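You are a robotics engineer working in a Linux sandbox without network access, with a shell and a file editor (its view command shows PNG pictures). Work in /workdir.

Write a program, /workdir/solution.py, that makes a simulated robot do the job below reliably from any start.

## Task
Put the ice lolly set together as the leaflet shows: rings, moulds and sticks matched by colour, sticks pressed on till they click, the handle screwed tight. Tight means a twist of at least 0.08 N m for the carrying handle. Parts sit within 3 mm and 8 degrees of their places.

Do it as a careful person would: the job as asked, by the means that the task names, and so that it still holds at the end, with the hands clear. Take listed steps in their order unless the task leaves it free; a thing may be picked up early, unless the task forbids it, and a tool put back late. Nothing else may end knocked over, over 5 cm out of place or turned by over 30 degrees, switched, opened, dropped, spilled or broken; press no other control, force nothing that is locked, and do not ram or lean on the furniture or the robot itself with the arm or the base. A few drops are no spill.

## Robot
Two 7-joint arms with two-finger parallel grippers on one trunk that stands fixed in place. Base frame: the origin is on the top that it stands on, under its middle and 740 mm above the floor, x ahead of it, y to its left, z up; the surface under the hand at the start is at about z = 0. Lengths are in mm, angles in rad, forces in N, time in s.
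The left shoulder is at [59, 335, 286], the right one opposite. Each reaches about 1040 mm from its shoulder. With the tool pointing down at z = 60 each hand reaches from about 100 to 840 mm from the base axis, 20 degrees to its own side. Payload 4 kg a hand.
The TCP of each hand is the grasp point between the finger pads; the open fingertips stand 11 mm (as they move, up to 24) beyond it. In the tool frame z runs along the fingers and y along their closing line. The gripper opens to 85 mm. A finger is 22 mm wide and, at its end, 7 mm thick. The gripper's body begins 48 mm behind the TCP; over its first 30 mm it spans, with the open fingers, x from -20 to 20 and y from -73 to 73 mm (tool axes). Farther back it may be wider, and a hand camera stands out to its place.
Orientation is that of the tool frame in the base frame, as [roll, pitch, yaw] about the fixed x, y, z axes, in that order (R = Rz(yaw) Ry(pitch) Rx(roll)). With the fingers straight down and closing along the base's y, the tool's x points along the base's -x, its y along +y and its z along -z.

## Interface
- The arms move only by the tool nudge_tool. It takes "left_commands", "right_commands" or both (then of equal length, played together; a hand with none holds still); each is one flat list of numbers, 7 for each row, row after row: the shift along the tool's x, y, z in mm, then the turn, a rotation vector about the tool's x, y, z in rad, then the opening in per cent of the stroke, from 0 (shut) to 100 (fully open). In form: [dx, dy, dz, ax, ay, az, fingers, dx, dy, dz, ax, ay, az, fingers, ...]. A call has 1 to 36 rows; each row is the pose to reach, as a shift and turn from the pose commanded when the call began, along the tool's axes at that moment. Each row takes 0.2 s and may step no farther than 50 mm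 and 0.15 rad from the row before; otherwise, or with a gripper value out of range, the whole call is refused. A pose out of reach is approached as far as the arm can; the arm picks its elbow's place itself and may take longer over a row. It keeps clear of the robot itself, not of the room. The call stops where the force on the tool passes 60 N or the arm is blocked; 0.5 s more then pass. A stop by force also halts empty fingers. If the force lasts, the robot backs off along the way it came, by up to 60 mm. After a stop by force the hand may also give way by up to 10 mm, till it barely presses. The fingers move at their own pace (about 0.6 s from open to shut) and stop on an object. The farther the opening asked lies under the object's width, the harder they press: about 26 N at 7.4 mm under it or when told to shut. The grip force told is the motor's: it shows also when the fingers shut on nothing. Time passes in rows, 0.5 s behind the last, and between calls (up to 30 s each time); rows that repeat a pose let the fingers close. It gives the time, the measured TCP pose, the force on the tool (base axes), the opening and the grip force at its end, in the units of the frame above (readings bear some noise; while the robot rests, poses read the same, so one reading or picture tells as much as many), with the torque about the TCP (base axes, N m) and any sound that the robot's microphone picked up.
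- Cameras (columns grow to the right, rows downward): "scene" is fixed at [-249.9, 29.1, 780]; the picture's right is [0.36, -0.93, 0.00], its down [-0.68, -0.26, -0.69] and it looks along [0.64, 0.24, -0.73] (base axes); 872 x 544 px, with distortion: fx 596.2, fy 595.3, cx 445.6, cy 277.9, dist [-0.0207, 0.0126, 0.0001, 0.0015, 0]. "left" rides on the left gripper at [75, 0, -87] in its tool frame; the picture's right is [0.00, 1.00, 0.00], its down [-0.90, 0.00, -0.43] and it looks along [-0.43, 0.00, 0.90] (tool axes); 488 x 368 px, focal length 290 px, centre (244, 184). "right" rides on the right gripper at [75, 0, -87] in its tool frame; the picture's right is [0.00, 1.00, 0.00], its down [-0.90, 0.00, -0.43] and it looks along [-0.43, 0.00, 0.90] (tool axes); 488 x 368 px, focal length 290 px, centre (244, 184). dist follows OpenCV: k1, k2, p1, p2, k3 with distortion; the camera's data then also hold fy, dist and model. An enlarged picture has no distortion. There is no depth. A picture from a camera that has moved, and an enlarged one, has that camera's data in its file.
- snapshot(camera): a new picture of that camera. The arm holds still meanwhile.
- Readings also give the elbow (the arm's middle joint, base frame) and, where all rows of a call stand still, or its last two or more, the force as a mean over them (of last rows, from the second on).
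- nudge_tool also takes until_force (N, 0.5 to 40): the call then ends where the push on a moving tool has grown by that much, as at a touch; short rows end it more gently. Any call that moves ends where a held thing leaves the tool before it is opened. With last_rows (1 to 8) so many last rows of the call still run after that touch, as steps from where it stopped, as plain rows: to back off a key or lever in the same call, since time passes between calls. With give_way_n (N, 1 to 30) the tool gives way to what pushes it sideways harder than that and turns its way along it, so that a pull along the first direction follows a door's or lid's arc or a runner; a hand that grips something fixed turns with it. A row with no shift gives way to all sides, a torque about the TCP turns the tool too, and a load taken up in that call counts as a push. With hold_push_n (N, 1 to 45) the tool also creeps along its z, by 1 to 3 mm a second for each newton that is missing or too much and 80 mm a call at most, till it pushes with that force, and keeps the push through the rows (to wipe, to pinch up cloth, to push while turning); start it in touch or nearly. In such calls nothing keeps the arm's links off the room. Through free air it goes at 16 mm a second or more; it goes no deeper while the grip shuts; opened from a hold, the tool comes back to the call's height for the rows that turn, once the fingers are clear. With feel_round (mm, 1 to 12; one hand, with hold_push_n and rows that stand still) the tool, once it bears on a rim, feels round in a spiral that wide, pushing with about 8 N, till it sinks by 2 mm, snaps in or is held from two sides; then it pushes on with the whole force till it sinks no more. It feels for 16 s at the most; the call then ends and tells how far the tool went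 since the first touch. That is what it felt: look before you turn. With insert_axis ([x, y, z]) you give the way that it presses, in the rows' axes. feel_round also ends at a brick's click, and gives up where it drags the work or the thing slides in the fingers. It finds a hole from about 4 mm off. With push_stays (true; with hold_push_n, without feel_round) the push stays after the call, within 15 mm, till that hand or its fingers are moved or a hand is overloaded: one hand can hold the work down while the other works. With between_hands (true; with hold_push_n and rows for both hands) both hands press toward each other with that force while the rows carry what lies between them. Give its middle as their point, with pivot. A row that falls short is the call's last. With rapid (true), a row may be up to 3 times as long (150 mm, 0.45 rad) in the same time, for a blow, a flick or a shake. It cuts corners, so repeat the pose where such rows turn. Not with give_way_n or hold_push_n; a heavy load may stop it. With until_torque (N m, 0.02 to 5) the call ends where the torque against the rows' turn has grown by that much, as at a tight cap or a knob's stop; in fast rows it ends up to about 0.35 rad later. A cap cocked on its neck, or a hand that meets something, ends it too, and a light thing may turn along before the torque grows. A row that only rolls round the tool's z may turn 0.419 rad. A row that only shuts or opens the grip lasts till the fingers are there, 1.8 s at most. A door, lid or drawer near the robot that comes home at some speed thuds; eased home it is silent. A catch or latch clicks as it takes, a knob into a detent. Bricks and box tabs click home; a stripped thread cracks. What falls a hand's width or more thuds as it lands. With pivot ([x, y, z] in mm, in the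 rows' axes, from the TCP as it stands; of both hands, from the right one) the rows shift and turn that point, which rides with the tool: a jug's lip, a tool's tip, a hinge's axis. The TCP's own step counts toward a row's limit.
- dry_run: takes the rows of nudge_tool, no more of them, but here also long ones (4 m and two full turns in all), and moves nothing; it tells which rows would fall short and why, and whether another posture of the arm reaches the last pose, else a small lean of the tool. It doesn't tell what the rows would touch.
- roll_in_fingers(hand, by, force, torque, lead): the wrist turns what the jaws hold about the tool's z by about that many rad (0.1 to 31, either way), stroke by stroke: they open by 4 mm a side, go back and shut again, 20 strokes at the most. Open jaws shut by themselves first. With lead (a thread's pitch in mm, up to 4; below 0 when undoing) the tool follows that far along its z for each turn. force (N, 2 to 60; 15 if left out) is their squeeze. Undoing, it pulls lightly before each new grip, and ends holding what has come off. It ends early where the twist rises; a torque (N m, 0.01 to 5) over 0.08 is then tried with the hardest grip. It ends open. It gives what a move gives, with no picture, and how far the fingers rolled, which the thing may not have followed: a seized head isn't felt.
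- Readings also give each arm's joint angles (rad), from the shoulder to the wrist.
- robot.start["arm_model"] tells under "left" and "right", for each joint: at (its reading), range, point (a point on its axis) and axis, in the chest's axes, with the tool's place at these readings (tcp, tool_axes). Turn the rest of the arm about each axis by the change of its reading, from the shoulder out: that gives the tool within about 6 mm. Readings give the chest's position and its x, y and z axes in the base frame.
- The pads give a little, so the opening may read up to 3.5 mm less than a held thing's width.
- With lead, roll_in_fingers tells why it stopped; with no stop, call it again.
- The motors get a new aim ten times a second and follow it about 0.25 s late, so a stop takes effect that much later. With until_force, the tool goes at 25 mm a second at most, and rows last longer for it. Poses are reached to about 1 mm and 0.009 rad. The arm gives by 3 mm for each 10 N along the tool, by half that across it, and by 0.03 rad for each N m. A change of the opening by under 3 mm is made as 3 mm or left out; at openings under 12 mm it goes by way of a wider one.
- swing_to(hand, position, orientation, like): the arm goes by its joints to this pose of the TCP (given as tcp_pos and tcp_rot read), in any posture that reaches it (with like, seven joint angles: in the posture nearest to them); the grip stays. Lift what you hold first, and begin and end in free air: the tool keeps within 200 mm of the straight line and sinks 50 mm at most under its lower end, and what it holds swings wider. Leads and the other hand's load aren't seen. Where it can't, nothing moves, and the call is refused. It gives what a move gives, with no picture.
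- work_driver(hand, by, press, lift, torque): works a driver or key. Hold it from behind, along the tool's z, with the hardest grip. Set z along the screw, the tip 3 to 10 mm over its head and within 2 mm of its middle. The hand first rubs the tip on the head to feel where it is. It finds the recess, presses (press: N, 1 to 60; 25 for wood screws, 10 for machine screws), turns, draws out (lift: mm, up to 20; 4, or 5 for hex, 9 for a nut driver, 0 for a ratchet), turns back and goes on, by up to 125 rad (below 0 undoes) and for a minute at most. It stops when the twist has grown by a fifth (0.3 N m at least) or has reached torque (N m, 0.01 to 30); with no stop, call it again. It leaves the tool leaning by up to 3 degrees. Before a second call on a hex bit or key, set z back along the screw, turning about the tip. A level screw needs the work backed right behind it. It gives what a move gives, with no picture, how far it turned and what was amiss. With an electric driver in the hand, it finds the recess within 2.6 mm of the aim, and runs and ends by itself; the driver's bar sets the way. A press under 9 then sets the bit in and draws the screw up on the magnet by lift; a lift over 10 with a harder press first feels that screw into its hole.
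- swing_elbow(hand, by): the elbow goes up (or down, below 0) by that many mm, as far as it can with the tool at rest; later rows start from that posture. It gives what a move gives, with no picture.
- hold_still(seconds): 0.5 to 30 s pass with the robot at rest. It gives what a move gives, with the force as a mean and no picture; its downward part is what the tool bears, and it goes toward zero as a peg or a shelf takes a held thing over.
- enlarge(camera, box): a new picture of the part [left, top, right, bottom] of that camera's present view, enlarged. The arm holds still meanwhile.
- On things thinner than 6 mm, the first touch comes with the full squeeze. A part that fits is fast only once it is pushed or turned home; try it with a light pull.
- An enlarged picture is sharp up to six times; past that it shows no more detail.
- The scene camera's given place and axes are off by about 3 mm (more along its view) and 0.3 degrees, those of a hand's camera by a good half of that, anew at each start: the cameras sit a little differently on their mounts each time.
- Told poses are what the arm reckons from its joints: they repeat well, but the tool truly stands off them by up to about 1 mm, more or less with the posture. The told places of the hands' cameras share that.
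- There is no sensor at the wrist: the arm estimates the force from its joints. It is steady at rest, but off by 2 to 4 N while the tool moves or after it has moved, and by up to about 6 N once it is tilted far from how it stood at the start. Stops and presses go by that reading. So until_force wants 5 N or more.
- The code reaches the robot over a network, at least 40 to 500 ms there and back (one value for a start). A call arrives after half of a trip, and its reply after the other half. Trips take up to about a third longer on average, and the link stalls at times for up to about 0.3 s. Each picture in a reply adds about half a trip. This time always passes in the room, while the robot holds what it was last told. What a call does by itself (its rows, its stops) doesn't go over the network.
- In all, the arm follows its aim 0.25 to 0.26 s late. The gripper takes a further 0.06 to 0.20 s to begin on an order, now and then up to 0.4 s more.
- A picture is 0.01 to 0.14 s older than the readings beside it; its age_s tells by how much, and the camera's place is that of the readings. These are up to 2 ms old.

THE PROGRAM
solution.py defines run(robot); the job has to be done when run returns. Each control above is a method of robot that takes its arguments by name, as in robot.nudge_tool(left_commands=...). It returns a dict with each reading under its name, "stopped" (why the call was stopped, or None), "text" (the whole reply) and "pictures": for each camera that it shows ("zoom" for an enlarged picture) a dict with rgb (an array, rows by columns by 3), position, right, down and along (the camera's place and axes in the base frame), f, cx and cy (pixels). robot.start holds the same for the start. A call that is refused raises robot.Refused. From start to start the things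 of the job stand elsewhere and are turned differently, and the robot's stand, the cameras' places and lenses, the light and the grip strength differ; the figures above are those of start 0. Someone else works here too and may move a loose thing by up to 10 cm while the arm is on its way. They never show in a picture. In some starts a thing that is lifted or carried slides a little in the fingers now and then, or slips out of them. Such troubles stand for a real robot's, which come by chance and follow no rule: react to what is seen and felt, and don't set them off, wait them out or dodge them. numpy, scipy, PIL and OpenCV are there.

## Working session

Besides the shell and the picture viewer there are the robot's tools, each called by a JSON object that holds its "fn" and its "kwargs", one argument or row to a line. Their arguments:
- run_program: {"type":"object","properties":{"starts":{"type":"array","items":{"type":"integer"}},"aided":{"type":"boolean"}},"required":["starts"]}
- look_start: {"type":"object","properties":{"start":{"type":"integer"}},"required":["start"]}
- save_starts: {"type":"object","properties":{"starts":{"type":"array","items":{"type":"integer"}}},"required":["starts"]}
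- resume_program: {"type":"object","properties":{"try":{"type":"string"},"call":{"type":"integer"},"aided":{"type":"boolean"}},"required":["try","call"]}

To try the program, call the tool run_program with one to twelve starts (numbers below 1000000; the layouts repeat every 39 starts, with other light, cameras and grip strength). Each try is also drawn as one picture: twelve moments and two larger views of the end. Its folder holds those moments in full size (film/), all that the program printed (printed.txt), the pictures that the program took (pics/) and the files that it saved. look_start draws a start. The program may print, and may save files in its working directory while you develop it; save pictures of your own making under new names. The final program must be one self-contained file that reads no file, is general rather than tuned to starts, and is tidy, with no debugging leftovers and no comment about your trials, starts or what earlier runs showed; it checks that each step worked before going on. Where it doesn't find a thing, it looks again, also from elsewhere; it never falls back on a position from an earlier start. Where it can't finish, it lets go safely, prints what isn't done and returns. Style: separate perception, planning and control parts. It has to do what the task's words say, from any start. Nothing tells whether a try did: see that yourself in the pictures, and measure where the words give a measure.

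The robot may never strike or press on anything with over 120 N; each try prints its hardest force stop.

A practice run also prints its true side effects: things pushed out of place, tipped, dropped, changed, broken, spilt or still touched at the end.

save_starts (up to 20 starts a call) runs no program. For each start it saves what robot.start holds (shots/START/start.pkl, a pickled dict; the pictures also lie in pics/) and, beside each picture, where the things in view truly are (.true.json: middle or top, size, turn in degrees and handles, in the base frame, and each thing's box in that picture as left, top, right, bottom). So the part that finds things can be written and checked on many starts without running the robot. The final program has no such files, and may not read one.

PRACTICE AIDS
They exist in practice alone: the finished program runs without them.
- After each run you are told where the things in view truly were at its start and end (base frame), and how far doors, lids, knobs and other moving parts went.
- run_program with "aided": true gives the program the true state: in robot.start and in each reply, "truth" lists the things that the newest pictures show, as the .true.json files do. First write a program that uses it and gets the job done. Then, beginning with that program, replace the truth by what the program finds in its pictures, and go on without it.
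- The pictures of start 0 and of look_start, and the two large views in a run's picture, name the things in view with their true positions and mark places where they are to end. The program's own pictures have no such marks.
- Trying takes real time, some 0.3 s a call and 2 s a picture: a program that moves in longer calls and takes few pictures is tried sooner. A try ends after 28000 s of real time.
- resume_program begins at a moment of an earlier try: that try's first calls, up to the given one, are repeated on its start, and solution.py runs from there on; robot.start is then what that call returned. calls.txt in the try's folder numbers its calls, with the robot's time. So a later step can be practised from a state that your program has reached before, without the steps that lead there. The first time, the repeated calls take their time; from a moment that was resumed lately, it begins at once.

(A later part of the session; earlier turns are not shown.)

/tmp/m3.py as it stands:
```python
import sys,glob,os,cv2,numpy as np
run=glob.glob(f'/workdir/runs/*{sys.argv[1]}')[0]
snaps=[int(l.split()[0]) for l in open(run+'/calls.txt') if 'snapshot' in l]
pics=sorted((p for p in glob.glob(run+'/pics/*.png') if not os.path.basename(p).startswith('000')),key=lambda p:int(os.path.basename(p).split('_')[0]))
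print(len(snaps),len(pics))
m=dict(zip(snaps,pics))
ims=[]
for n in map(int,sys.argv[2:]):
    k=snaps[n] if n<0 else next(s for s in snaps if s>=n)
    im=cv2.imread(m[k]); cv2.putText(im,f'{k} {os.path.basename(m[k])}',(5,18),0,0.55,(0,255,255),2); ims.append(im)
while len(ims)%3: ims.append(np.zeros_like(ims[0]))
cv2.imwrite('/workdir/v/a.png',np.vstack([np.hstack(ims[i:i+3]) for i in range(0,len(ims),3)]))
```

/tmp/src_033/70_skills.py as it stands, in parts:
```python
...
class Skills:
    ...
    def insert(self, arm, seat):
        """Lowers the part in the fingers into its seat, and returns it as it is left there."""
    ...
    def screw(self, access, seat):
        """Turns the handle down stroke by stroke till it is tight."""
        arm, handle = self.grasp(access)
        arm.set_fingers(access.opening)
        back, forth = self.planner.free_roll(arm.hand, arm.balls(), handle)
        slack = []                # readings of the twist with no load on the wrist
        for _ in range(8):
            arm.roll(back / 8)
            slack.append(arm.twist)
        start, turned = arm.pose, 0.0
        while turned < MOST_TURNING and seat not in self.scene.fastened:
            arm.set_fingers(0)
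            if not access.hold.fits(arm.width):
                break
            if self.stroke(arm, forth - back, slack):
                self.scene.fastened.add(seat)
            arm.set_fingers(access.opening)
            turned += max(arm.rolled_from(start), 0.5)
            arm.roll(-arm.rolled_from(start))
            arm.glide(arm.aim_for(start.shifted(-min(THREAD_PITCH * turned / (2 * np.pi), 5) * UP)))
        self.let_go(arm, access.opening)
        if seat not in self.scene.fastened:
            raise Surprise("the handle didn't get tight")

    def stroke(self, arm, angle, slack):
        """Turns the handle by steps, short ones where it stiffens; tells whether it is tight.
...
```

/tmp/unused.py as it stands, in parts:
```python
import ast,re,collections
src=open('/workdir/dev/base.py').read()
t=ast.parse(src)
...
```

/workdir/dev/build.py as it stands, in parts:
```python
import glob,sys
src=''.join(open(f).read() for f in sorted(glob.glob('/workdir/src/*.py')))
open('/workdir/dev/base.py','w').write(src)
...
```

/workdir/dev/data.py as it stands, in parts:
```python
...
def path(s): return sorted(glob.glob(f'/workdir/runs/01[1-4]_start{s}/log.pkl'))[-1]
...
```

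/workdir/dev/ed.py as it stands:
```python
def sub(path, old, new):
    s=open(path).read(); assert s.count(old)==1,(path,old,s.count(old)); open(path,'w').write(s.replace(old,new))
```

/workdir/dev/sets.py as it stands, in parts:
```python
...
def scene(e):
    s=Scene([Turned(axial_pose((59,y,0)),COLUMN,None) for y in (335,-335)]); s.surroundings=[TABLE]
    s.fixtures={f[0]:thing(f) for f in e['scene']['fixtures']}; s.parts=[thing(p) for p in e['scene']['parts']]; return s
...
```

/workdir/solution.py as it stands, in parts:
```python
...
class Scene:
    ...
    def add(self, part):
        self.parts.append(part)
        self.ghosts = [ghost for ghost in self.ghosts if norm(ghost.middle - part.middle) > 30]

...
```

```bash
cd /workdir; awk '{printf "%s:%s:%s ", $1,$2,substr($4,1,4)} NR%12==0{print ""}' runs/033_start116/calls.txt | sed -n 18,44p
```

```text
205:396.2:nudg 206:397.2:nudg 207:400.2:nudg 208:401.4:nudg 209:401.4:snap 210:405.6:swin 211:409.0:swin 212:409.1:snap 213:414.2:nudg 214:414.3:snap 215:416.4:nudg 216:417.3:nudg 
217:423.8:nudg 218:425.0:nudg 219:427.2:nudg 220:427.2:snap 221:430.5:nudg 222:433.2:swin 223:435.8:swin 224:435.9:snap 225:436.0:dry_ 226:439.2:nudg 227:439.3:snap 228:439.5:dry_ 
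229:441.9:nudg 230:443.0:nudg 231:445.8:nudg 232:447.0:nudg 233:447.1:snap 234:449.9:swin 235:450.0:snap 236:455.3:nudg 237:455.3:snap 238:457.9:nudg 239:458.7:nudg 240:465.6:nudg 
241:466.7:nudg 242:468.9:nudg 243:469.0:snap 244:470.3:nudg 245:472.5:swin 246:472.6:snap 247:472.8:dry_ 248:476.0:nudg 249:476.0:snap 250:476.2:dry_ 251:478.6:nudg 252:479.7:nudg 
253:482.7:nudg 254:483.9:nudg 255:483.9:snap 256:487.1:swin 257:487.2:snap 258:492.5:nudg 259:492.5:snap 260:494.4:nudg 261:495.1:nudg 262:501.4:nudg 263:502.3:nudg 264:504.5:nudg 
265:504.6:snap 266:535.4:nudg 267:537.8:swin 268:540.2:swin 269:540.2:snap 270:540.4:dry_ 271:543.6:nudg 272:543.6:snap 273:543.8:dry_ 274:546.2:nudg 275:547.4:nudg 276:550.1:nudg 
277:551.3:nudg 278:551.4:snap 279:557.5:swin 280:562.9:swin 281:562.9:snap 282:567.4:nudg 283:574.4:nudg 284:575.7:nudg 285:577.9:nudg 286:578.0:snap 287:582.2:swin 288:585.4:swin 
289:586.2:nudg 290:593.8:swin 291:593.8:snap 292:594.0:dry_ 293:597.1:nudg 294:597.2:snap 295:597.4:dry_ 296:599.8:nudg 297:600.9:nudg 298:603.7:nudg 299:604.9:nudg 300:604.9:snap 
301:610.0:swin 302:614.4:swin 303:614.4:snap 304:619.5:nudg 305:619.5:snap 306:621.9:nudg 307:622.7:nudg 308:627.6:nudg 309:628.8:nudg 310:630.9:nudg 311:631.0:snap 312:662.0:nudg 
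313:665.7:swin 314:669.1:swin 315:669.1:snap 316:669.3:dry_ 317:672.5:nudg 318:672.5:snap 319:672.7:dry_ 320:675.1:nudg 321:676.1:nudg 322:678.9:nudg 323:680.0:nudg 324:680.1:snap 
325:685.9:swin 326:690.6:swin 327:690.7:snap 328:695.5:nudg 329:701.7:nudg 330:702.9:nudg 331:705.0:nudg 332:705.1:snap 333:712.2:swin 334:712.2:snap 335:714.2:swin 336:714.3:snap 
337:717.4:swin 338:717.4:snap 339:720.1:swin 340:720.2:snap 341:722.5:swin 342:722.5:snap 343:725.5:swin 344:725.6:snap 345:730.9:swin 346:730.9:snap 347:733.4:swin 348:733.5:snap 
349:737.4:swin 350:737.5:snap 351:748.5:swin 352:748.5:snap 353:764.3:swin 354:764.4:snap 355:768.8:swin 356:773.0:swin 357:779.8:swin 358:779.9:snap 359:782.3:swin 360:782.3:snap 
361:784.5:swin 362:784.6:snap 363:790.4:swin 364:790.5:snap 365:793.2:swin 366:793.3:snap 367:798.2:swin 368:798.2:snap 369:800.2:swin 370:800.3:snap 371:805.2:swin 372:805.3:snap 
373:807.4:swin 374:809.4:swin 375:809.5:snap 376:843.7:swin 377:844.5:nudg 378:848.8:swin 379:852.9:swin 380:853.0:snap 381:853.2:dry_ 382:856.3:nudg 383:856.4:snap 384:856.6:dry_ 
385:859.0:nudg 386:860.2:nudg 387:863.0:nudg 388:864.1:nudg 389:864.2:snap 390:869.2:swin 391:873.3:swin 392:873.4:snap 393:878.2:nudg 394:878.3:snap 395:880.3:nudg 396:881.1:nudg 
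397:885.9:nudg 398:886.9:nudg 399:889.1:nudg 400:889.1:snap 401:893.2:swin 402:894.4:nudg 403:896.9:swin 404:899.2:swin 405:901.9:swin 406:905.0:swin 407:905.1:snap 408:905.2:dry_ 
409:908.4:nudg 410:908.5:snap 411:908.7:dry_ 412:911.1:nudg 413:912.3:nudg 414:915.2:nudg 415:916.4:nudg 416:916.5:snap 417:923.2:swin 418:930.0:swin 419:930.1:snap 420:934.5:nudg 
421:934.6:snap 422:936.4:nudg 423:937.3:nudg 424:941.3:nudg 425:942.3:nudg 426:943.2:nudg 427:946.8:nudg 428:948.2:nudg 429:950.3:nudg 430:950.4:snap 431:953.9:swin 432:956.7:swin 
433:959.5:swin 434:962.4:swin 435:963.5:nudg 436:966.6:swin 437:966.7:snap 438:967.3:dry_ 439:970.5:nudg 440:970.6:snap 441:971.7:dry_ 442:974.0:nudg 443:975.2:nudg 444:976.2:nudg 
445:977.1:nudg 446:977.9:nudg 447:978.7:nudg 448:979.5:nudg 449:980.4:nudg 450:981.1:nudg 451:981.9:nudg 452:982.7:nudg 453:984.4:nudg 454:985.9:nudg 455:987.5:nudg 456:989.1:nudg 
457:990.6:nudg 458:992.2:nudg 459:993.8:nudg 460:995.4:nudg 461:996.4:nudg 462:999.0:nudg 463:999.8:nudg 464:1000.9:nudg 465:1002.5:nudg 466:1004.1:nudg 467:1005.6:nudg 468:1007.2:nudg 
469:1008.8:nudg 470:1010.4:nudg 471:1011.9:nudg 472:1013.1:nudg 473:1015.8:nudg 474:1016.6:nudg 475:1017.8:nudg 476:1019.3:nudg 477:1020.9:nudg 478:1022.5:nudg 479:1024.0:nudg 480:1025.6:nudg 
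481:1027.2:nudg 482:1028.7:nudg 483:1029.7:nudg 484:1032.4:nudg 485:1033.2:nudg 486:1034.3:nudg 487:1035.9:nudg 488:1037.5:nudg 489:1039.0:nudg 490:1040.6:nudg 491:1042.2:nudg 492:1043.7:nudg 
493:1045.3:nudg 494:1046.3:nudg 495:1049.0:nudg 496:1049.7:nudg 497:1050.9:nudg 498:1052.5:nudg 499:1054.0:nudg 500:1055.6:nudg 501:1057.2:nudg 502:1058.8:nudg 503:1060.3:nudg 504:1061.9:nudg 
505:1063.0:nudg 506:1065.8:nudg 507:1066.6:nudg 508:1067.6:nudg 509:1069.1:nudg 510:1070.7:nudg 511:1072.3:nudg 512:1073.8:nudg 513:1075.4:nudg 514:1077.0:nudg 515:1078.6:nudg 516:1079.7:nudg 
517:1082.5:nudg 518:1083.3:nudg 519:1084.5:nudg 520:1086.1:nudg 521:1087.6:nudg 522:1089.2:nudg 523:1090.8:nudg 524:1092.3:nudg 525:1093.9:nudg 526:1095.5:nudg 527:1096.4:nudg 528:1099.2:nudg 
```

```bash
cd /workdir; cat > /tmp/m4.py <<'E'
import sys,glob,os,cv2,numpy as np
ims=[]
for run in sorted(glob.glob(f'/workdir/runs/{sys.argv[1]}*')):
    f=sorted(glob.glob(run+'/film/*.png'))[-1]; im=cv2.imread(f)
    hsv=cv2.cvtColor(im,cv2.COLOR_BGR2HSV)
    m=((hsv[...,0]>45)&(hsv[...,0]<85)&(hsv[...,1]>150)&(hsv[...,2]>35)).astype(np.float32)
    m=cv2.GaussianBlur(cv2.erode(m,np.ones((3,3))),(0,0),18); y,x=np.unravel_index(m.argmax(),m.shape)
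    c=cv2.resize(cv2.getRectSubPix(im,(110,110),(float(x),float(y))),(380,380),interpolation=cv2.INTER_CUBIC)
    c=np.clip(255*(c/255.)**0.7,0,255).astype(np.uint8)
    cv2.putText(c,os.path.basename(run),(5,18),0,0.6,(0,255,255),2); ims.append(c)
print(im.shape)
while len(ims)%4: ims.append(np.zeros_like(ims[0]))
cv2.imwrite('/workdir/v/b.png',np.vstack([np.hstack(ims[i:i+4]) for i in range(0,len(ims),4)]))
E
python3 /tmp/m4.py 033; python3 /tmp/m3.py 033_start116 327 332 334
```

```text
(400, 640, 3)
124 124
```

View /workdir/v/b.png

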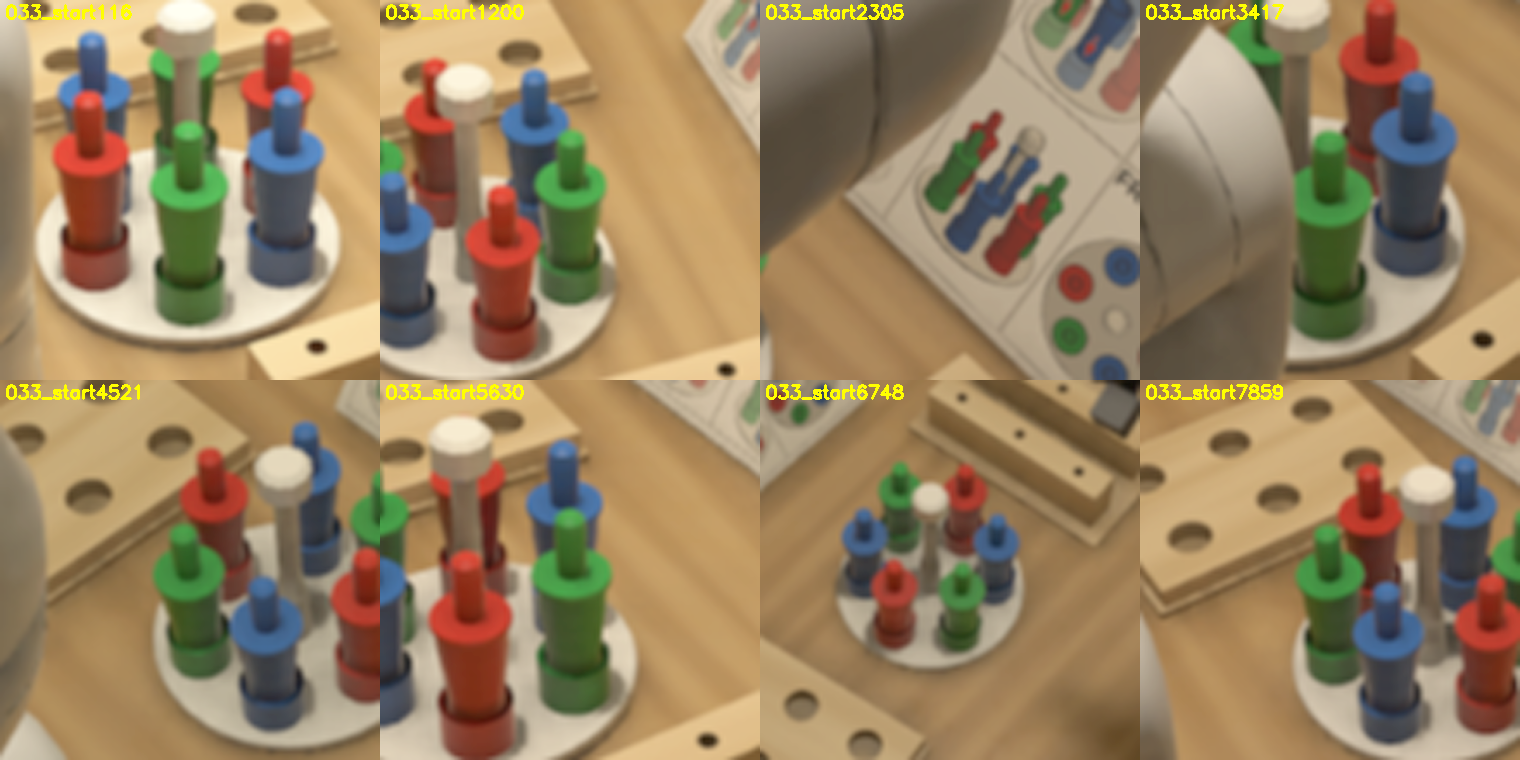

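View /workdir/v/a.png

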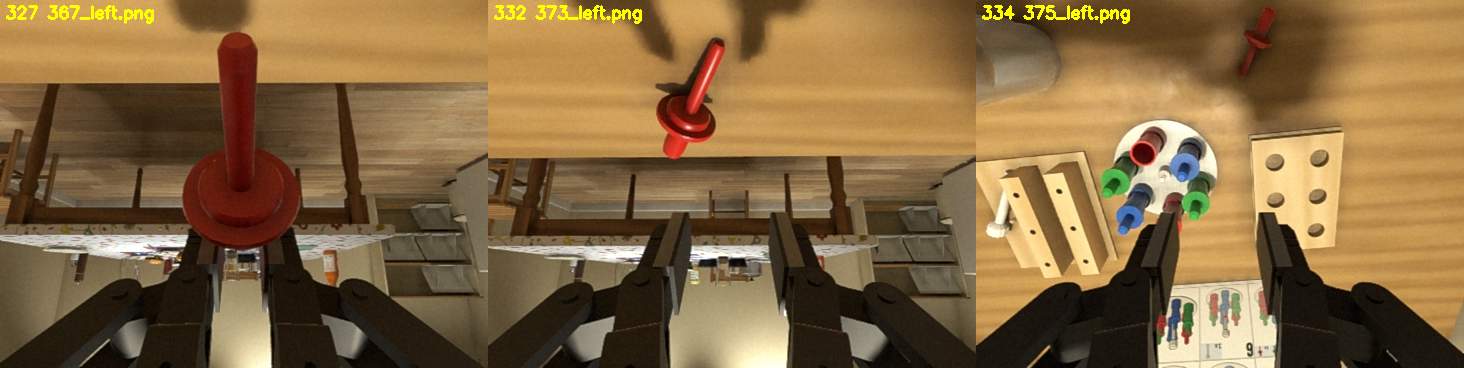

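```bash
cd /workdir; export OMP_NUM_THREADS=1 OPENBLAS_NUM_THREADS=1
cat > /tmp/e2.py <<'E'
import sys; sys.path.insert(0,'/workdir/dev')
from ed import sub
S='/workdir/src/'
sub(S+'70_skills.py','''            if self.stroke(arm, forth - back, slack):
                self.scene.fastened.add(seat)
''','''            if self.stroke(arm, forth - back, slack):
                self.scene.fastened.add(seat)
                print(f"The handle is tight at a twist of {arm.twist - np.median(slack):.2f} N m.")
''')
E
python3 /tmp/e2.py; python3 dev/build.py -; awk 'length>120{print FILENAME": "FNR": "length": "$0}' solution.py; python3 /tmp/unused.py; python3 -c "import solution; print('ok')"; diff /tmp/solution_033.py solution.py; python3 /tmp/m3.py 033_start2305 -5 -4 -3; python3 -c "
for s in (8000,8111,8222,8333,8444,8555,8666,8777,9012,9123,9234,9345,9456,9567,9678,9789): print(s,s%39,end='; ')"
```

```text
local __init__ values
local __init__ values
local __init__ values
ok
407a408,418
> def is_cocked(part, fixtures):
>     """Whether a part is caught with its foot in the mouth of a socket, instead of standing in it."""
>     for fixture in fixtures:
>         if part.axis[2] > 0.6 and (part.kind, fixture.kind) in SOCKETS:
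>             depth = SOCKETS[part.kind, fixture.kind][1]
>             x, y, z = part.pose.local(sockets(part.kind, fixture) + depth * UP).T
>             if ((np.hypot(x, y) < 14) & (-6 < z) & (z < depth + 3)).any():
>                 return not holder_of(part, fixtures)
>     return False
> 
> 
854c865
<         if mould.axis @ stick.axis > 0.9 and norm(stick.at(53) - mould.at(mould.length)) < 14:
---
>         if mould.axis @ stick.axis > 0.85 and norm(stick.at(53) - mould.at(mould.length)) < 17:
871,872c882,883
<     """How deep a part that stands in no socket reaches into the solids."""
<     return 0.0 if holder_of(part, fixtures) else -gaps(solids, part.skin(), far=1).min()
---
>     """How deep a part that is in no socket reaches into the solids."""
>     return 0.0 if holder_of(part, fixtures) or is_cocked(part, fixtures) else -gaps(solids, part.skin(), far=1).min()
927a939,942
>     def deceptive(part):
>         """An empty mould looks much like one with a stick, and a ring like the foot of a cocked mould."""
>         return is_cocked(part, fixtures) or (part.kind == "stick" and holder_of(part, [stand]))
> 
929c944
<         """Those that can be there, with their support less the doubt; an empty mould looks much like a full one."""
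---
>         """Those that can be there, with their support less the doubt."""
931,932c946
<                 if sunk(part, fixtures, solids) < 4.5
<                 and (part.support > SURE or part.kind != "stick" or not holder_of(part, [stand]))]
---
>                 if sunk(part, fixtures, solids) < 4.5 and (part.support > SURE or not deceptive(part))]
1622c1636,1639
<         return [UP] if holder_of(part, self.scene.fixtures.values()) else ways_out(part, solids)
---
>         fixtures = self.scene.fixtures.values()
>         if holder_of(part, fixtures):
>             return [UP]
>         return [part.axis] if is_cocked(part, fixtures) else ways_out(part, solids)
2304a2322
>                 print(f"The handle is tight at a twist of {arm.twist - np.median(slack):.2f} N m.")
99 99
8000 5; 8111 38; 8222 32; 8333 26; 8444 20; 8555 14; 8666 8; 8777 2; 9012 3; 9123 36; 9234 30; 9345 24; 9456 18; 9567 12; 9678 6; 9789 0; 
```

View /workdir/v/a.png

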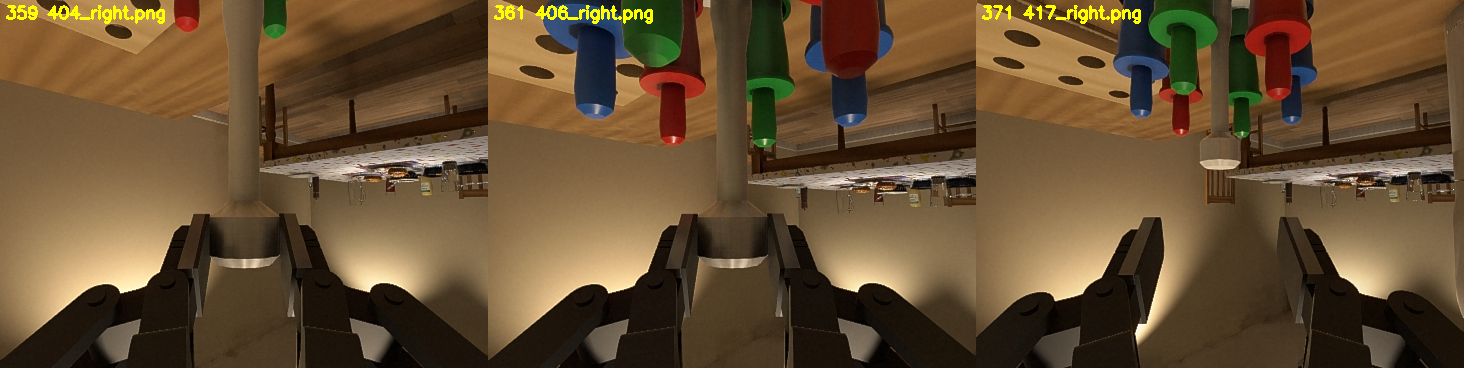

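{"fn": "run_program", "kwargs": {
  "starts": [8000,8222,8333,8666,8777,9012,9456,9567]
}}

```text
start 8000: the program ran to its end; ended at 1247 s after 565 calls; force stops 0; side effects: none; picture: runs/035_start8000/film.png
truly, at the start (base frame, mm): lolly stand middle [265.0, 287.0, 22.0], turned -129.0 degrees; lolly mould middle [424.0, 395.0, 47.0], turned -135.0 degrees; lolly mould middle [345.0, 503.0, 39.0], turned 7.0 degrees; lolly mould middle [473.0, 346.0, 47.0], turned -135.0 degrees; lolly mould middle [309.0, 434.0, 39.0], turned 39.0 degrees; lolly mould middle [524.0, 397.0, 47.0], turned -135.0 degrees; lolly mould middle [475.0, 446.0, 47.0], turned -135.0 degrees; lolly stick middle [81.0, 152.0, 59.0], turned -135.0 degrees; lolly stick middle [180.0, 53.0, 59.0], turned -135.0 degrees; lolly stick middle [180.0, 152.0, 59.0], turned -135.0 degrees; lolly stick middle [320.0, 138.0, 23.0], turned 134.0 degrees; lolly stick middle [101.0, 220.0, 58.0], turned 50.0 degrees; lolly stick middle [131.0, 103.0, 59.0], turned -135.0 degrees; carrying handle middle [84.0, 56.0, 74.0], turned -135.0 degrees; lolly leaflet middle [500.0, 65.0, 133.0], turned -135.0 degrees; mould board middle [449.0, 421.0, 12.0], turned -135.0 degrees
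truly, at the end (base frame, mm): lolly stand middle [264.0, 289.0, 22.0], turned -127.0 degrees; lolly mould middle [300.0, 336.0, 49.0], turned 173.0 degrees; lolly mould middle [241.0, 344.0, 49.0], turned 50.0 degrees; lolly mould middle [323.0, 281.0, 49.0], turned -119.0 degrees; lolly mould middle [228.0, 241.0, 49.0], turned 15.0 degrees; lolly mould middle [287.0, 233.0, 49.0], turned 138.0 degrees; lolly mould middle [205.0, 296.0, 49.0], turned -134.0 degrees; lolly stick middle [228.0, 241.0, 82.0], turned 74.0 degrees; lolly stick middle [287.0, 233.0, 82.0], turned -162.0 degrees; lolly stick middle [323.0, 281.0, 82.0], turned 179.0 degrees; lolly stick middle [300.0, 336.0, 82.0], turned -121.0 degrees; lolly stick middle [241.0, 344.0, 82.0], turned 38.0 degrees; lolly stick middle [205.0, 296.0, 82.0], turned 136.0 degrees; carrying handle middle [264.0, 289.0, 96.0], turned 166.0 degrees
Trouble: the red stick slipped out of the fingers
The handle is tight at a twist of 0.39 N m.
The set is put together.

start 8222: the program ran to its end; ended at 959 s after 526 calls; force stops 0; side effects: none; picture: runs/035_start8222/film.png
truly, at the start (base frame, mm): lolly stand middle [444.0, 346.0, 22.0], turned 42.0 degrees; lolly mould middle [600.0, 431.0, 47.0], turned -135.0 degrees; lolly mould middle [602.0, 531.0, 47.0], turned -135.0 degrees; lolly mould middle [650.0, 381.0, 47.0], turned -135.0 degrees; lolly mould middle [545.0, 565.0, 39.0], turned -164.0 degrees; lolly mould middle [701.0, 432.0, 47.0], turned -135.0 degrees; lolly mould middle [651.0, 481.0, 47.0], turned -135.0 degrees; lolly stick middle [258.0, 187.0, 59.0], turned -135.0 degrees; lolly stick middle [357.0, 88.0, 59.0], turned -135.0 degrees; lolly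 stick middle [357.0, 187.0, 59.0], turned -135.0 degrees; lolly stick middle [456.0, 182.0, 23.0], turned 86.0 degrees; lolly stick middle [261.0, 291.0, 17.0], turned 63.0 degrees; lolly stick middle [308.0, 138.0, 59.0], turned -135.0 degrees; carrying handle middle [222.0, 120.0, 22.0], turned -61.0 degrees; stick board middle [308.0, 138.0, 30.0], turned -135.0 degrees; lolly leaflet middle [640.0, 101.0, 133.0], turned -139.0 degrees
truly, at the end (base frame, mm): lolly stand middle [444.0, 346.0, 22.0], turned 42.0 degrees; lolly mould middle [489.0, 386.0, 49.0], turned -121.0 degrees; lolly mould middle [456.0, 288.0, 49.0], turned 165.0 degrees; lolly mould middle [501.0, 327.0, 49.0], turned 179.0 degrees; lolly mould middle [399.0, 307.0, 49.0], turned 128.0 degrees; lolly mould middle [432.0, 405.0, 49.0], turned 150.0 degrees; lolly mould middle [387.0, 365.0, 49.0], turned -165.0 degrees; lolly stick middle [399.0, 307.0, 82.0], turned -105.0 degrees; lolly stick middle [456.0, 288.0, 82.0], turned -75.0 degrees; lolly stick middle [501.0, 327.0, 82.0], turned -121.0 degrees; lolly stick middle [489.0, 386.0, 82.0], turned -134.0 degrees; lolly stick middle [432.0, 406.0, 82.0], turned 148.0 degrees; lolly stick middle [387.0, 365.0, 82.0], turned -90.0 degrees; carrying handle middle [444.0, 346.0, 96.0], turned 126.0 degrees; blue t-shirt middle [22.0, -188.0, 32.0], its own corners (two of the hem, then the upper outer ends) [[-30.0, -247.0, 1.0], [15.0, -190.0, 1.0], [127.0, -223.0, 1.0], [-71.0, -172.0, 1.0]], the middle of its top edge [97.0, -144.0, 5.0], 20% lying open
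Trouble: the red stick lies differently
The handle is tight at a twist of 0.39 N m.
The set is put together.

start 8333: the program ran to its end; ended at 1178 s after 579 calls; force stops 0; side effects: none; picture: runs/035_start8333/film.png
truly, at the start (base frame, mm): lolly stand middle [375.0, 269.0, 22.0], turned -139.0 degrees; lolly mould middle [492.0, 396.0, 47.0], turned -137.0 degrees; lolly mould middle [496.0, 496.0, 47.0], turned -137.0 degrees; lolly mould middle [540.0, 345.0, 47.0], turned -137.0 degrees; lolly mould middle [444.0, 447.0, 47.0], turned -137.0 degrees; lolly mould middle [592.0, 394.0, 47.0], turned -137.0 degrees; lolly mould middle [544.0, 445.0, 47.0], turned -137.0 degrees; lolly stick middle [251.0, 53.0, 59.0], turned -135.0 degrees; lolly stick middle [251.0, 152.0, 59.0], turned -135.0 degrees; lolly stick middle [390.0, 142.0, 18.0], turned 102.0 degrees; lolly stick middle [161.0, 197.0, 55.0], turned 97.0 degrees; lolly stick middle [202.0, 102.0, 59.0], turned -135.0 degrees; carrying handle middle [166.0, 25.0, 17.0], turned 179.0 degrees; lolly leaflet middle [571.0, 65.0, 133.0], turned -135.0 degrees; stick board middle [202.0, 102.0, 30.0], turned -135.0 degrees; mould board middle [518.0, 421.0, 12.0], turned -137.0 degrees
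truly, at the end (base frame, mm): lolly stand middle [373.0, 269.0, 22.0], turned -140.0 degrees; lolly mould middle [328.0, 231.0, 49.0], turned -152.0 degrees; lolly mould middle [363.0, 327.0, 49.0], turned -150.0 degrees; lolly mould middle [429.0, 248.0, 49.0], turned -178.0 degrees; lolly mould middle [419.0, 308.0, 49.0], turned -168.0 degrees; lolly mould middle [384.0, 210.0, 49.0], turned 163.0 degrees; lolly mould middle [317.0, 289.0, 49.0], turned 118.0 degrees; lolly stick middle [419.0, 308.0, 82.0], turned -80.0 degrees; lolly stick middle [384.0, 210.0, 82.0], turned -76.0 degrees; lolly stick middle [317.0, 289.0, 82.0], turned 179.0 degrees; lolly stick middle [328.0, 231.0, 82.0], turned -72.0 degrees; lolly stick middle [363.0, 327.0, 82.0], turned 18.0 degrees; lolly stick middle [429.0, 248.0, 82.0], turned -76.0 degrees; carrying handle middle [373.0, 269.0, 96.0], turned 112.0 degrees
Trouble: the red stick slipped out of the fingers
The handle is tight at a twist of 0.64 N m.
The set is put together.

start 8666: the program ran to its end; ended at 1905 s after 809 calls; force stops 1, the hardest at 60 N; side effects: none; picture: runs/035_start8666/film.png
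truly, at the start (base frame, mm): lolly stand middle [388.0, 320.0, 22.0], turned -135.0 degrees; lolly mould middle [530.0, 431.0, 47.0], turned -135.0 degrees; lolly mould middle [531.0, 531.0, 47.0], turned -135.0 degrees; lolly mould middle [579.0, 381.0, 47.0], turned -135.0 degrees; lolly mould middle [385.0, 514.0, 17.0], turned -119.0 degrees; lolly mould middle [630.0, 432.0, 47.0], turned -135.0 degrees; lolly mould middle [581.0, 481.0, 47.0], turned -135.0 degrees; lolly stick middle [169.0, 170.0, 57.0], turned 48.0 degrees; lolly stick middle [248.0, 31.0, 31.0], turned -51.0 degrees; lolly stick middle [317.0, 237.0, 17.0], turned 73.0 degrees; lolly stick middle [445.0, 106.0, 23.0], turned -22.0 degrees; lolly stick middle [282.0, 329.0, 23.0], turned -48.0 degrees; lolly stick middle [201.0, 90.0, 31.0], turned -86.0 degrees; carrying handle middle [179.0, 1.0, 13.0], turned -134.0 degrees; lolly leaflet middle [591.0, 88.0, 133.0], turned -137.0 degrees; stick board middle [237.0, 138.0, 30.0], turned -135.0 degrees
truly, at the end (base frame, mm): lolly stand middle [323.0, -32.0, 26.0], turned -80.0 degrees; lolly mould middle [334.0, -93.0, 51.0], turned -140.0 degrees; lolly mould middle [379.0, -54.0, 50.0], turned -140.0 degrees; lolly mould middle [370.0, 5.0, 53.0], turned -140.0 degrees; lolly mould middle [314.0, 26.0, 56.0], turned 130.0 degrees; lolly mould middle [268.0, -13.0, 56.0], turned 40.0 degrees; lolly mould middle [278.0, -72.0, 54.0], turned -110.0 degrees; lolly stick middle [335.0, -94.0, 83.0], turned -25.0 degrees; lolly stick middle [269.0, -14.0, 89.0], turned 172.0 degrees; lolly stick middle [371.0, 3.0, 86.0], turned -44.0 degrees; lolly stick middle [315.0, 24.0, 88.0], turned -135.0 degrees; lolly stick middle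 [381.0, -56.0, 83.0], turned -106.0 degrees; lolly stick middle [279.0, -73.0, 86.0], turned 113.0 degrees; carrying handle middle [326.0, -35.0, 100.0], turned 50.0 degrees
Trouble: the green stick isn't where it was put
Trouble: the green mould slipped out of the fingers
Trouble: the handle doesn't go into its place
Trouble: the handle isn't where it was put
Trouble: the handle didn't get tight
The handle is tight at a twist of 0.56 N m.
The set is put together.

start 8777: the program ran to its end; ended at 1086 s after 556 calls; force stops 0; side effects: none; picture: runs/035_start8777/film.png
truly, at the start (base frame, mm): lolly stand middle [351.0, 384.0, 22.0], turned 40.0 degrees; lolly mould middle [490.0, 472.0, 47.0], turned -147.0 degrees; lolly mould middle [436.0, 593.0, 39.0], turned -128.0 degrees; lolly mould middle [545.0, 350.0, 39.0], turned 135.0 degrees; lolly mould middle [451.0, 531.0, 47.0], turned -147.0 degrees; lolly mould middle [651.0, 479.0, 39.0], turned -122.0 degrees; lolly mould middle [550.0, 511.0, 47.0], turned -147.0 degrees; lolly stick middle [152.0, 223.0, 59.0], turned -135.0 degrees; lolly stick middle [224.0, 69.0, 31.0], turned -138.0 degrees; lolly stick middle [251.0, 223.0, 59.0], turned -135.0 degrees; lolly stick middle [398.0, 128.0, 23.0], turned -58.0 degrees; lolly stick middle [258.0, 322.0, 23.0], turned 57.0 degrees; lolly stick middle [202.0, 173.0, 59.0], turned -135.0 degrees; carrying handle middle [159.0, 98.0, 17.0], turned -139.0 degrees; lolly leaflet middle [534.0, 113.0, 133.0], turned -131.0 degrees; mould board middle [520.0, 491.0, 12.0], turned -147.0 degrees
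truly, at the end (base frame, mm): lolly stand middle [355.0, 383.0, 22.0], turned 36.0 degrees; lolly mould middle [403.0, 418.0, 49.0], turned 179.0 degrees; lolly mould middle [360.0, 323.0, 49.0], turned 150.0 degrees; lolly mould middle [306.0, 348.0, 49.0], turned -137.0 degrees; lolly mould middle [348.0, 442.0, 49.0], turned -151.0 degrees; lolly stick middle [306.0, 348.0, 82.0], turned 130.0 degrees; lolly stick middle [360.0, 323.0, 82.0], turned -15.0 degrees; lolly stick middle [409.0, 358.0, 82.0], turned -124.0 degrees; lolly stick middle [403.0, 418.0, 82.0], turned -100.0 degrees; lolly stick middle [348.0, 442.0, 82.0], turned 59.0 degrees; lolly stick middle [300.0, 407.0, 82.0], turned -79.0 degrees; carrying handle middle [355.0, 383.0, 96.0], turned -144.0 degrees
The handle is tight at a twist of 0.66 N m.
The set is put together.

start 9012: the program ran to its end; ended at 1004 s after 524 calls; force stops 0; side effects: none; picture: runs/035_start9012/film.png
truly, at the start (base frame, mm): lolly stand middle [258.0, 84.0, 22.0], turned 7.0 degrees; lolly mould middle [320.0, 279.0, 47.0], turned -90.0 degrees; lolly mould middle [250.0, 351.0, 47.0], turned -90.0 degrees; lolly mould middle [390.0, 279.0, 47.0], turned -90.0 degrees; lolly mould middle [189.0, 298.0, 39.0], turned 176.0 degrees; lolly mould middle [390.0, 351.0, 47.0], turned -90.0 degrees; lolly mould middle [320.0, 351.0, 47.0], turned -90.0 degrees; lolly stick middle [250.0, -135.0, 59.0], turned -90.0 degrees; lolly stick middle [387.0, -158.0, 58.0], turned -108.0 degrees; lolly stick middle [320.0, -65.0, 59.0], turned -90.0 degrees; lolly stick middle [390.0, -65.0, 59.0], turned -90.0 degrees; lolly stick middle [320.0, -135.0, 59.0], turned -90.0 degrees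; carrying handle middle [361.0, -319.0, 14.0], turned 10.0 degrees; stick board middle [320.0, -135.0, 30.0], turned -90.0 degrees; mould board middle [320.0, 315.0, 12.0], turned -90.0 degrees; lolly leaflet middle [578.0, 130.0, 133.0], turned -86.0 degrees
truly, at the end (base frame, mm): lolly stand middle [258.0, 83.0, 22.0], turned 7.0 degrees; lolly mould middle [317.0, 90.0, 49.0], turned -149.0 degrees; lolly mould middle [236.0, 27.0, 49.0], turned -60.0 degrees; lolly mould middle [222.0, 130.0, 49.0], turned -179.0 degrees; lolly mould middle [198.0, 75.0, 49.0], turned 156.0 degrees; lolly mould middle [281.0, 138.0, 49.0], turned 150.0 degrees; lolly mould middle [294.0, 35.0, 49.0], turned -135.0 degrees; lolly stick middle [198.0, 75.0, 82.0], turned -91.0 degrees; lolly stick middle [281.0, 138.0, 82.0], turned -98.0 degrees; lolly stick middle [222.0, 130.0, 82.0], turned -90.0 degrees; lolly stick middle [317.0, 90.0, 82.0], turned -74.0 degrees; lolly stick middle [236.0, 27.0, 82.0], turned 28.0 degrees; lolly stick middle [294.0, 35.0, 82.0], turned -89.0 degrees; carrying handle middle [258.0, 83.0, 96.0], turned 79.0 degrees; stick board middle [320.0, -135.0, 30.0], turned -90.0 degrees
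The handle is tight at a twist of 0.54 N m.
The set is put together.

start 9456: the program ran to its end; ended at 1311 s after 624 calls; force stops 0; side effects: none; picture: runs/035_start9456/film.png
truly, at the start (base frame, mm): lolly stand middle [282.0, 106.0, 22.0], turned -94.0 degrees; lolly mould middle [320.0, 278.0, 47.0], turned -90.0 degrees; lolly mould middle [250.0, 350.0, 47.0], turned -90.0 degrees; lolly mould middle [390.0, 278.0, 47.0], turned -90.0 degrees; lolly mould middle [250.0, 278.0, 47.0], turned -90.0 degrees; lolly mould middle [390.0, 350.0, 47.0], turned -90.0 degrees; lolly mould middle [320.0, 350.0, 47.0], turned -90.0 degrees; lolly stick middle [250.0, -135.0, 59.0], turned -90.0 degrees; lolly stick middle [390.0, -135.0, 59.0], turned -90.0 degrees; lolly stick middle [337.0, 10.0, 23.0], turned 94.0 degrees; lolly stick middle [390.0, -65.0, 59.0], turned -90.0 degrees; lolly stick middle [170.0, -98.0, 23.0], turned 165.0 degrees; lolly stick middle [378.0, -183.0, 31.0], turned 17.0 degrees; carrying handle middle [340.0, -253.0, 17.0], turned -95.0 degrees; lolly leaflet middle [571.0, 53.0, 133.0], turned -86.0 degrees; stick board middle [320.0, -135.0, 30.0], turned -90.0 degrees
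truly, at the end (base frame, mm): lolly stand middle [282.0, 105.0, 22.0], turned -95.0 degrees; lolly mould middle [287.0, 165.0, 49.0], turned -136.0 degrees; lolly mould middle [233.0, 139.0, 49.0], turned -121.0 degrees; lolly mould middle [276.0, 45.0, 49.0], turned -106.0 degrees; lolly mould middle [331.0, 71.0, 49.0], turned 179.0 degrees; lolly mould middle [228.0, 80.0, 49.0], turned -166.0 degrees; lolly stick middle [287.0, 165.0, 82.0], turned -107.0 degrees; lolly stick middle [331.0, 71.0, 82.0], turned -48.0 degrees; lolly stick middle [228.0, 80.0, 82.0], turned 12.0 degrees; lolly stick middle [276.0, 45.0, 82.0], turned -61.0 degrees; lolly stick middle [233.0, 139.0, 82.0], turned 115.0 degrees; lolly stick middle [336.0, 131.0, 82.0], turned -47.0 degrees; carrying handle middle [282.0, 105.0, 96.0], turned -61.0 degrees; stick board middle [320.0, -135.0, 30.0], turned -90.0 degrees
Trouble: the green stick lies differently
Trouble: the green stick slipped out of the fingers
The handle is tight at a twist of 0.31 N m.
The set is put together.

start 9567: the program ran to its end; ended at 1288 s after 643 calls; force stops 0; side effects: none; picture: runs/035_start9567/film.png
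truly, at the start (base frame, mm): lolly stand middle [423.0, 355.0, 22.0], turned -135.0 degrees; lolly mould middle [521.0, 429.0, 39.0], turned -136.0 degrees; lolly mould middle [567.0, 566.0, 47.0], turned -135.0 degrees; lolly mould middle [615.0, 416.0, 47.0], turned -135.0 degrees; lolly mould middle [516.0, 515.0, 47.0], turned -135.0 degrees; lolly mould middle [665.0, 467.0, 47.0], turned -135.0 degrees; lolly mould middle [616.0, 517.0, 47.0], turned -135.0 degrees; lolly stick middle [174.0, 193.0, 31.0], turned 160.0 degrees; lolly stick middle [330.0, 58.0, 23.0], turned -90.0 degrees; lolly stick middle [345.0, 232.0, 57.0], turned 17.0 degrees; lolly stick middle [423.0, 171.0, 23.0], turned 28.0 degrees; lolly stick middle [200.0, 305.0, 23.0], turned 116.0 degrees; lolly stick middle [270.0, 172.0, 59.0], turned -137.0 degrees; carrying handle middle [168.0, 88.0, 17.0], turned -113.0 degrees; stick board middle [270.0, 172.0, 30.0], turned -137.0 degrees; mould board middle [591.0, 491.0, 12.0], turned -135.0 degrees
truly, at the end (base frame, mm): lolly stand middle [423.0, 355.0, 22.0], turned -135.0 degrees; lolly mould middle [381.0, 313.0, 49.0], turned -116.0 degrees; lolly mould middle [439.0, 297.0, 49.0], turned 166.0 degrees; lolly mould middle [481.0, 340.0, 49.0], turned 180.0 degrees; lolly mould middle [465.0, 397.0, 49.0], turned -165.0 degrees; lolly mould middle [408.0, 413.0, 49.0], turned 180.0 degrees; lolly mould middle [366.0, 371.0, 49.0], turned -75.0 degrees; lolly stick middle [465.0, 397.0, 82.0], turned 51.0 degrees; lolly stick middle [439.0, 297.0, 82.0], turned -178.0 degrees; lolly stick middle [481.0, 340.0, 82.0], turned 31.0 degrees; lolly stick middle [381.0, 313.0, 82.0], turned -147.0 degrees; lolly stick middle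 [408.0, 413.0, 82.0], turned 102.0 degrees; lolly stick middle [366.0, 371.0, 82.0], turned -62.0 degrees; carrying handle middle [423.0, 355.0, 96.0], turned -8.0 degrees
Trouble: the handle isn't where it was
The handle is tight at a twist of 0.66 N m.
The set is put together.
```

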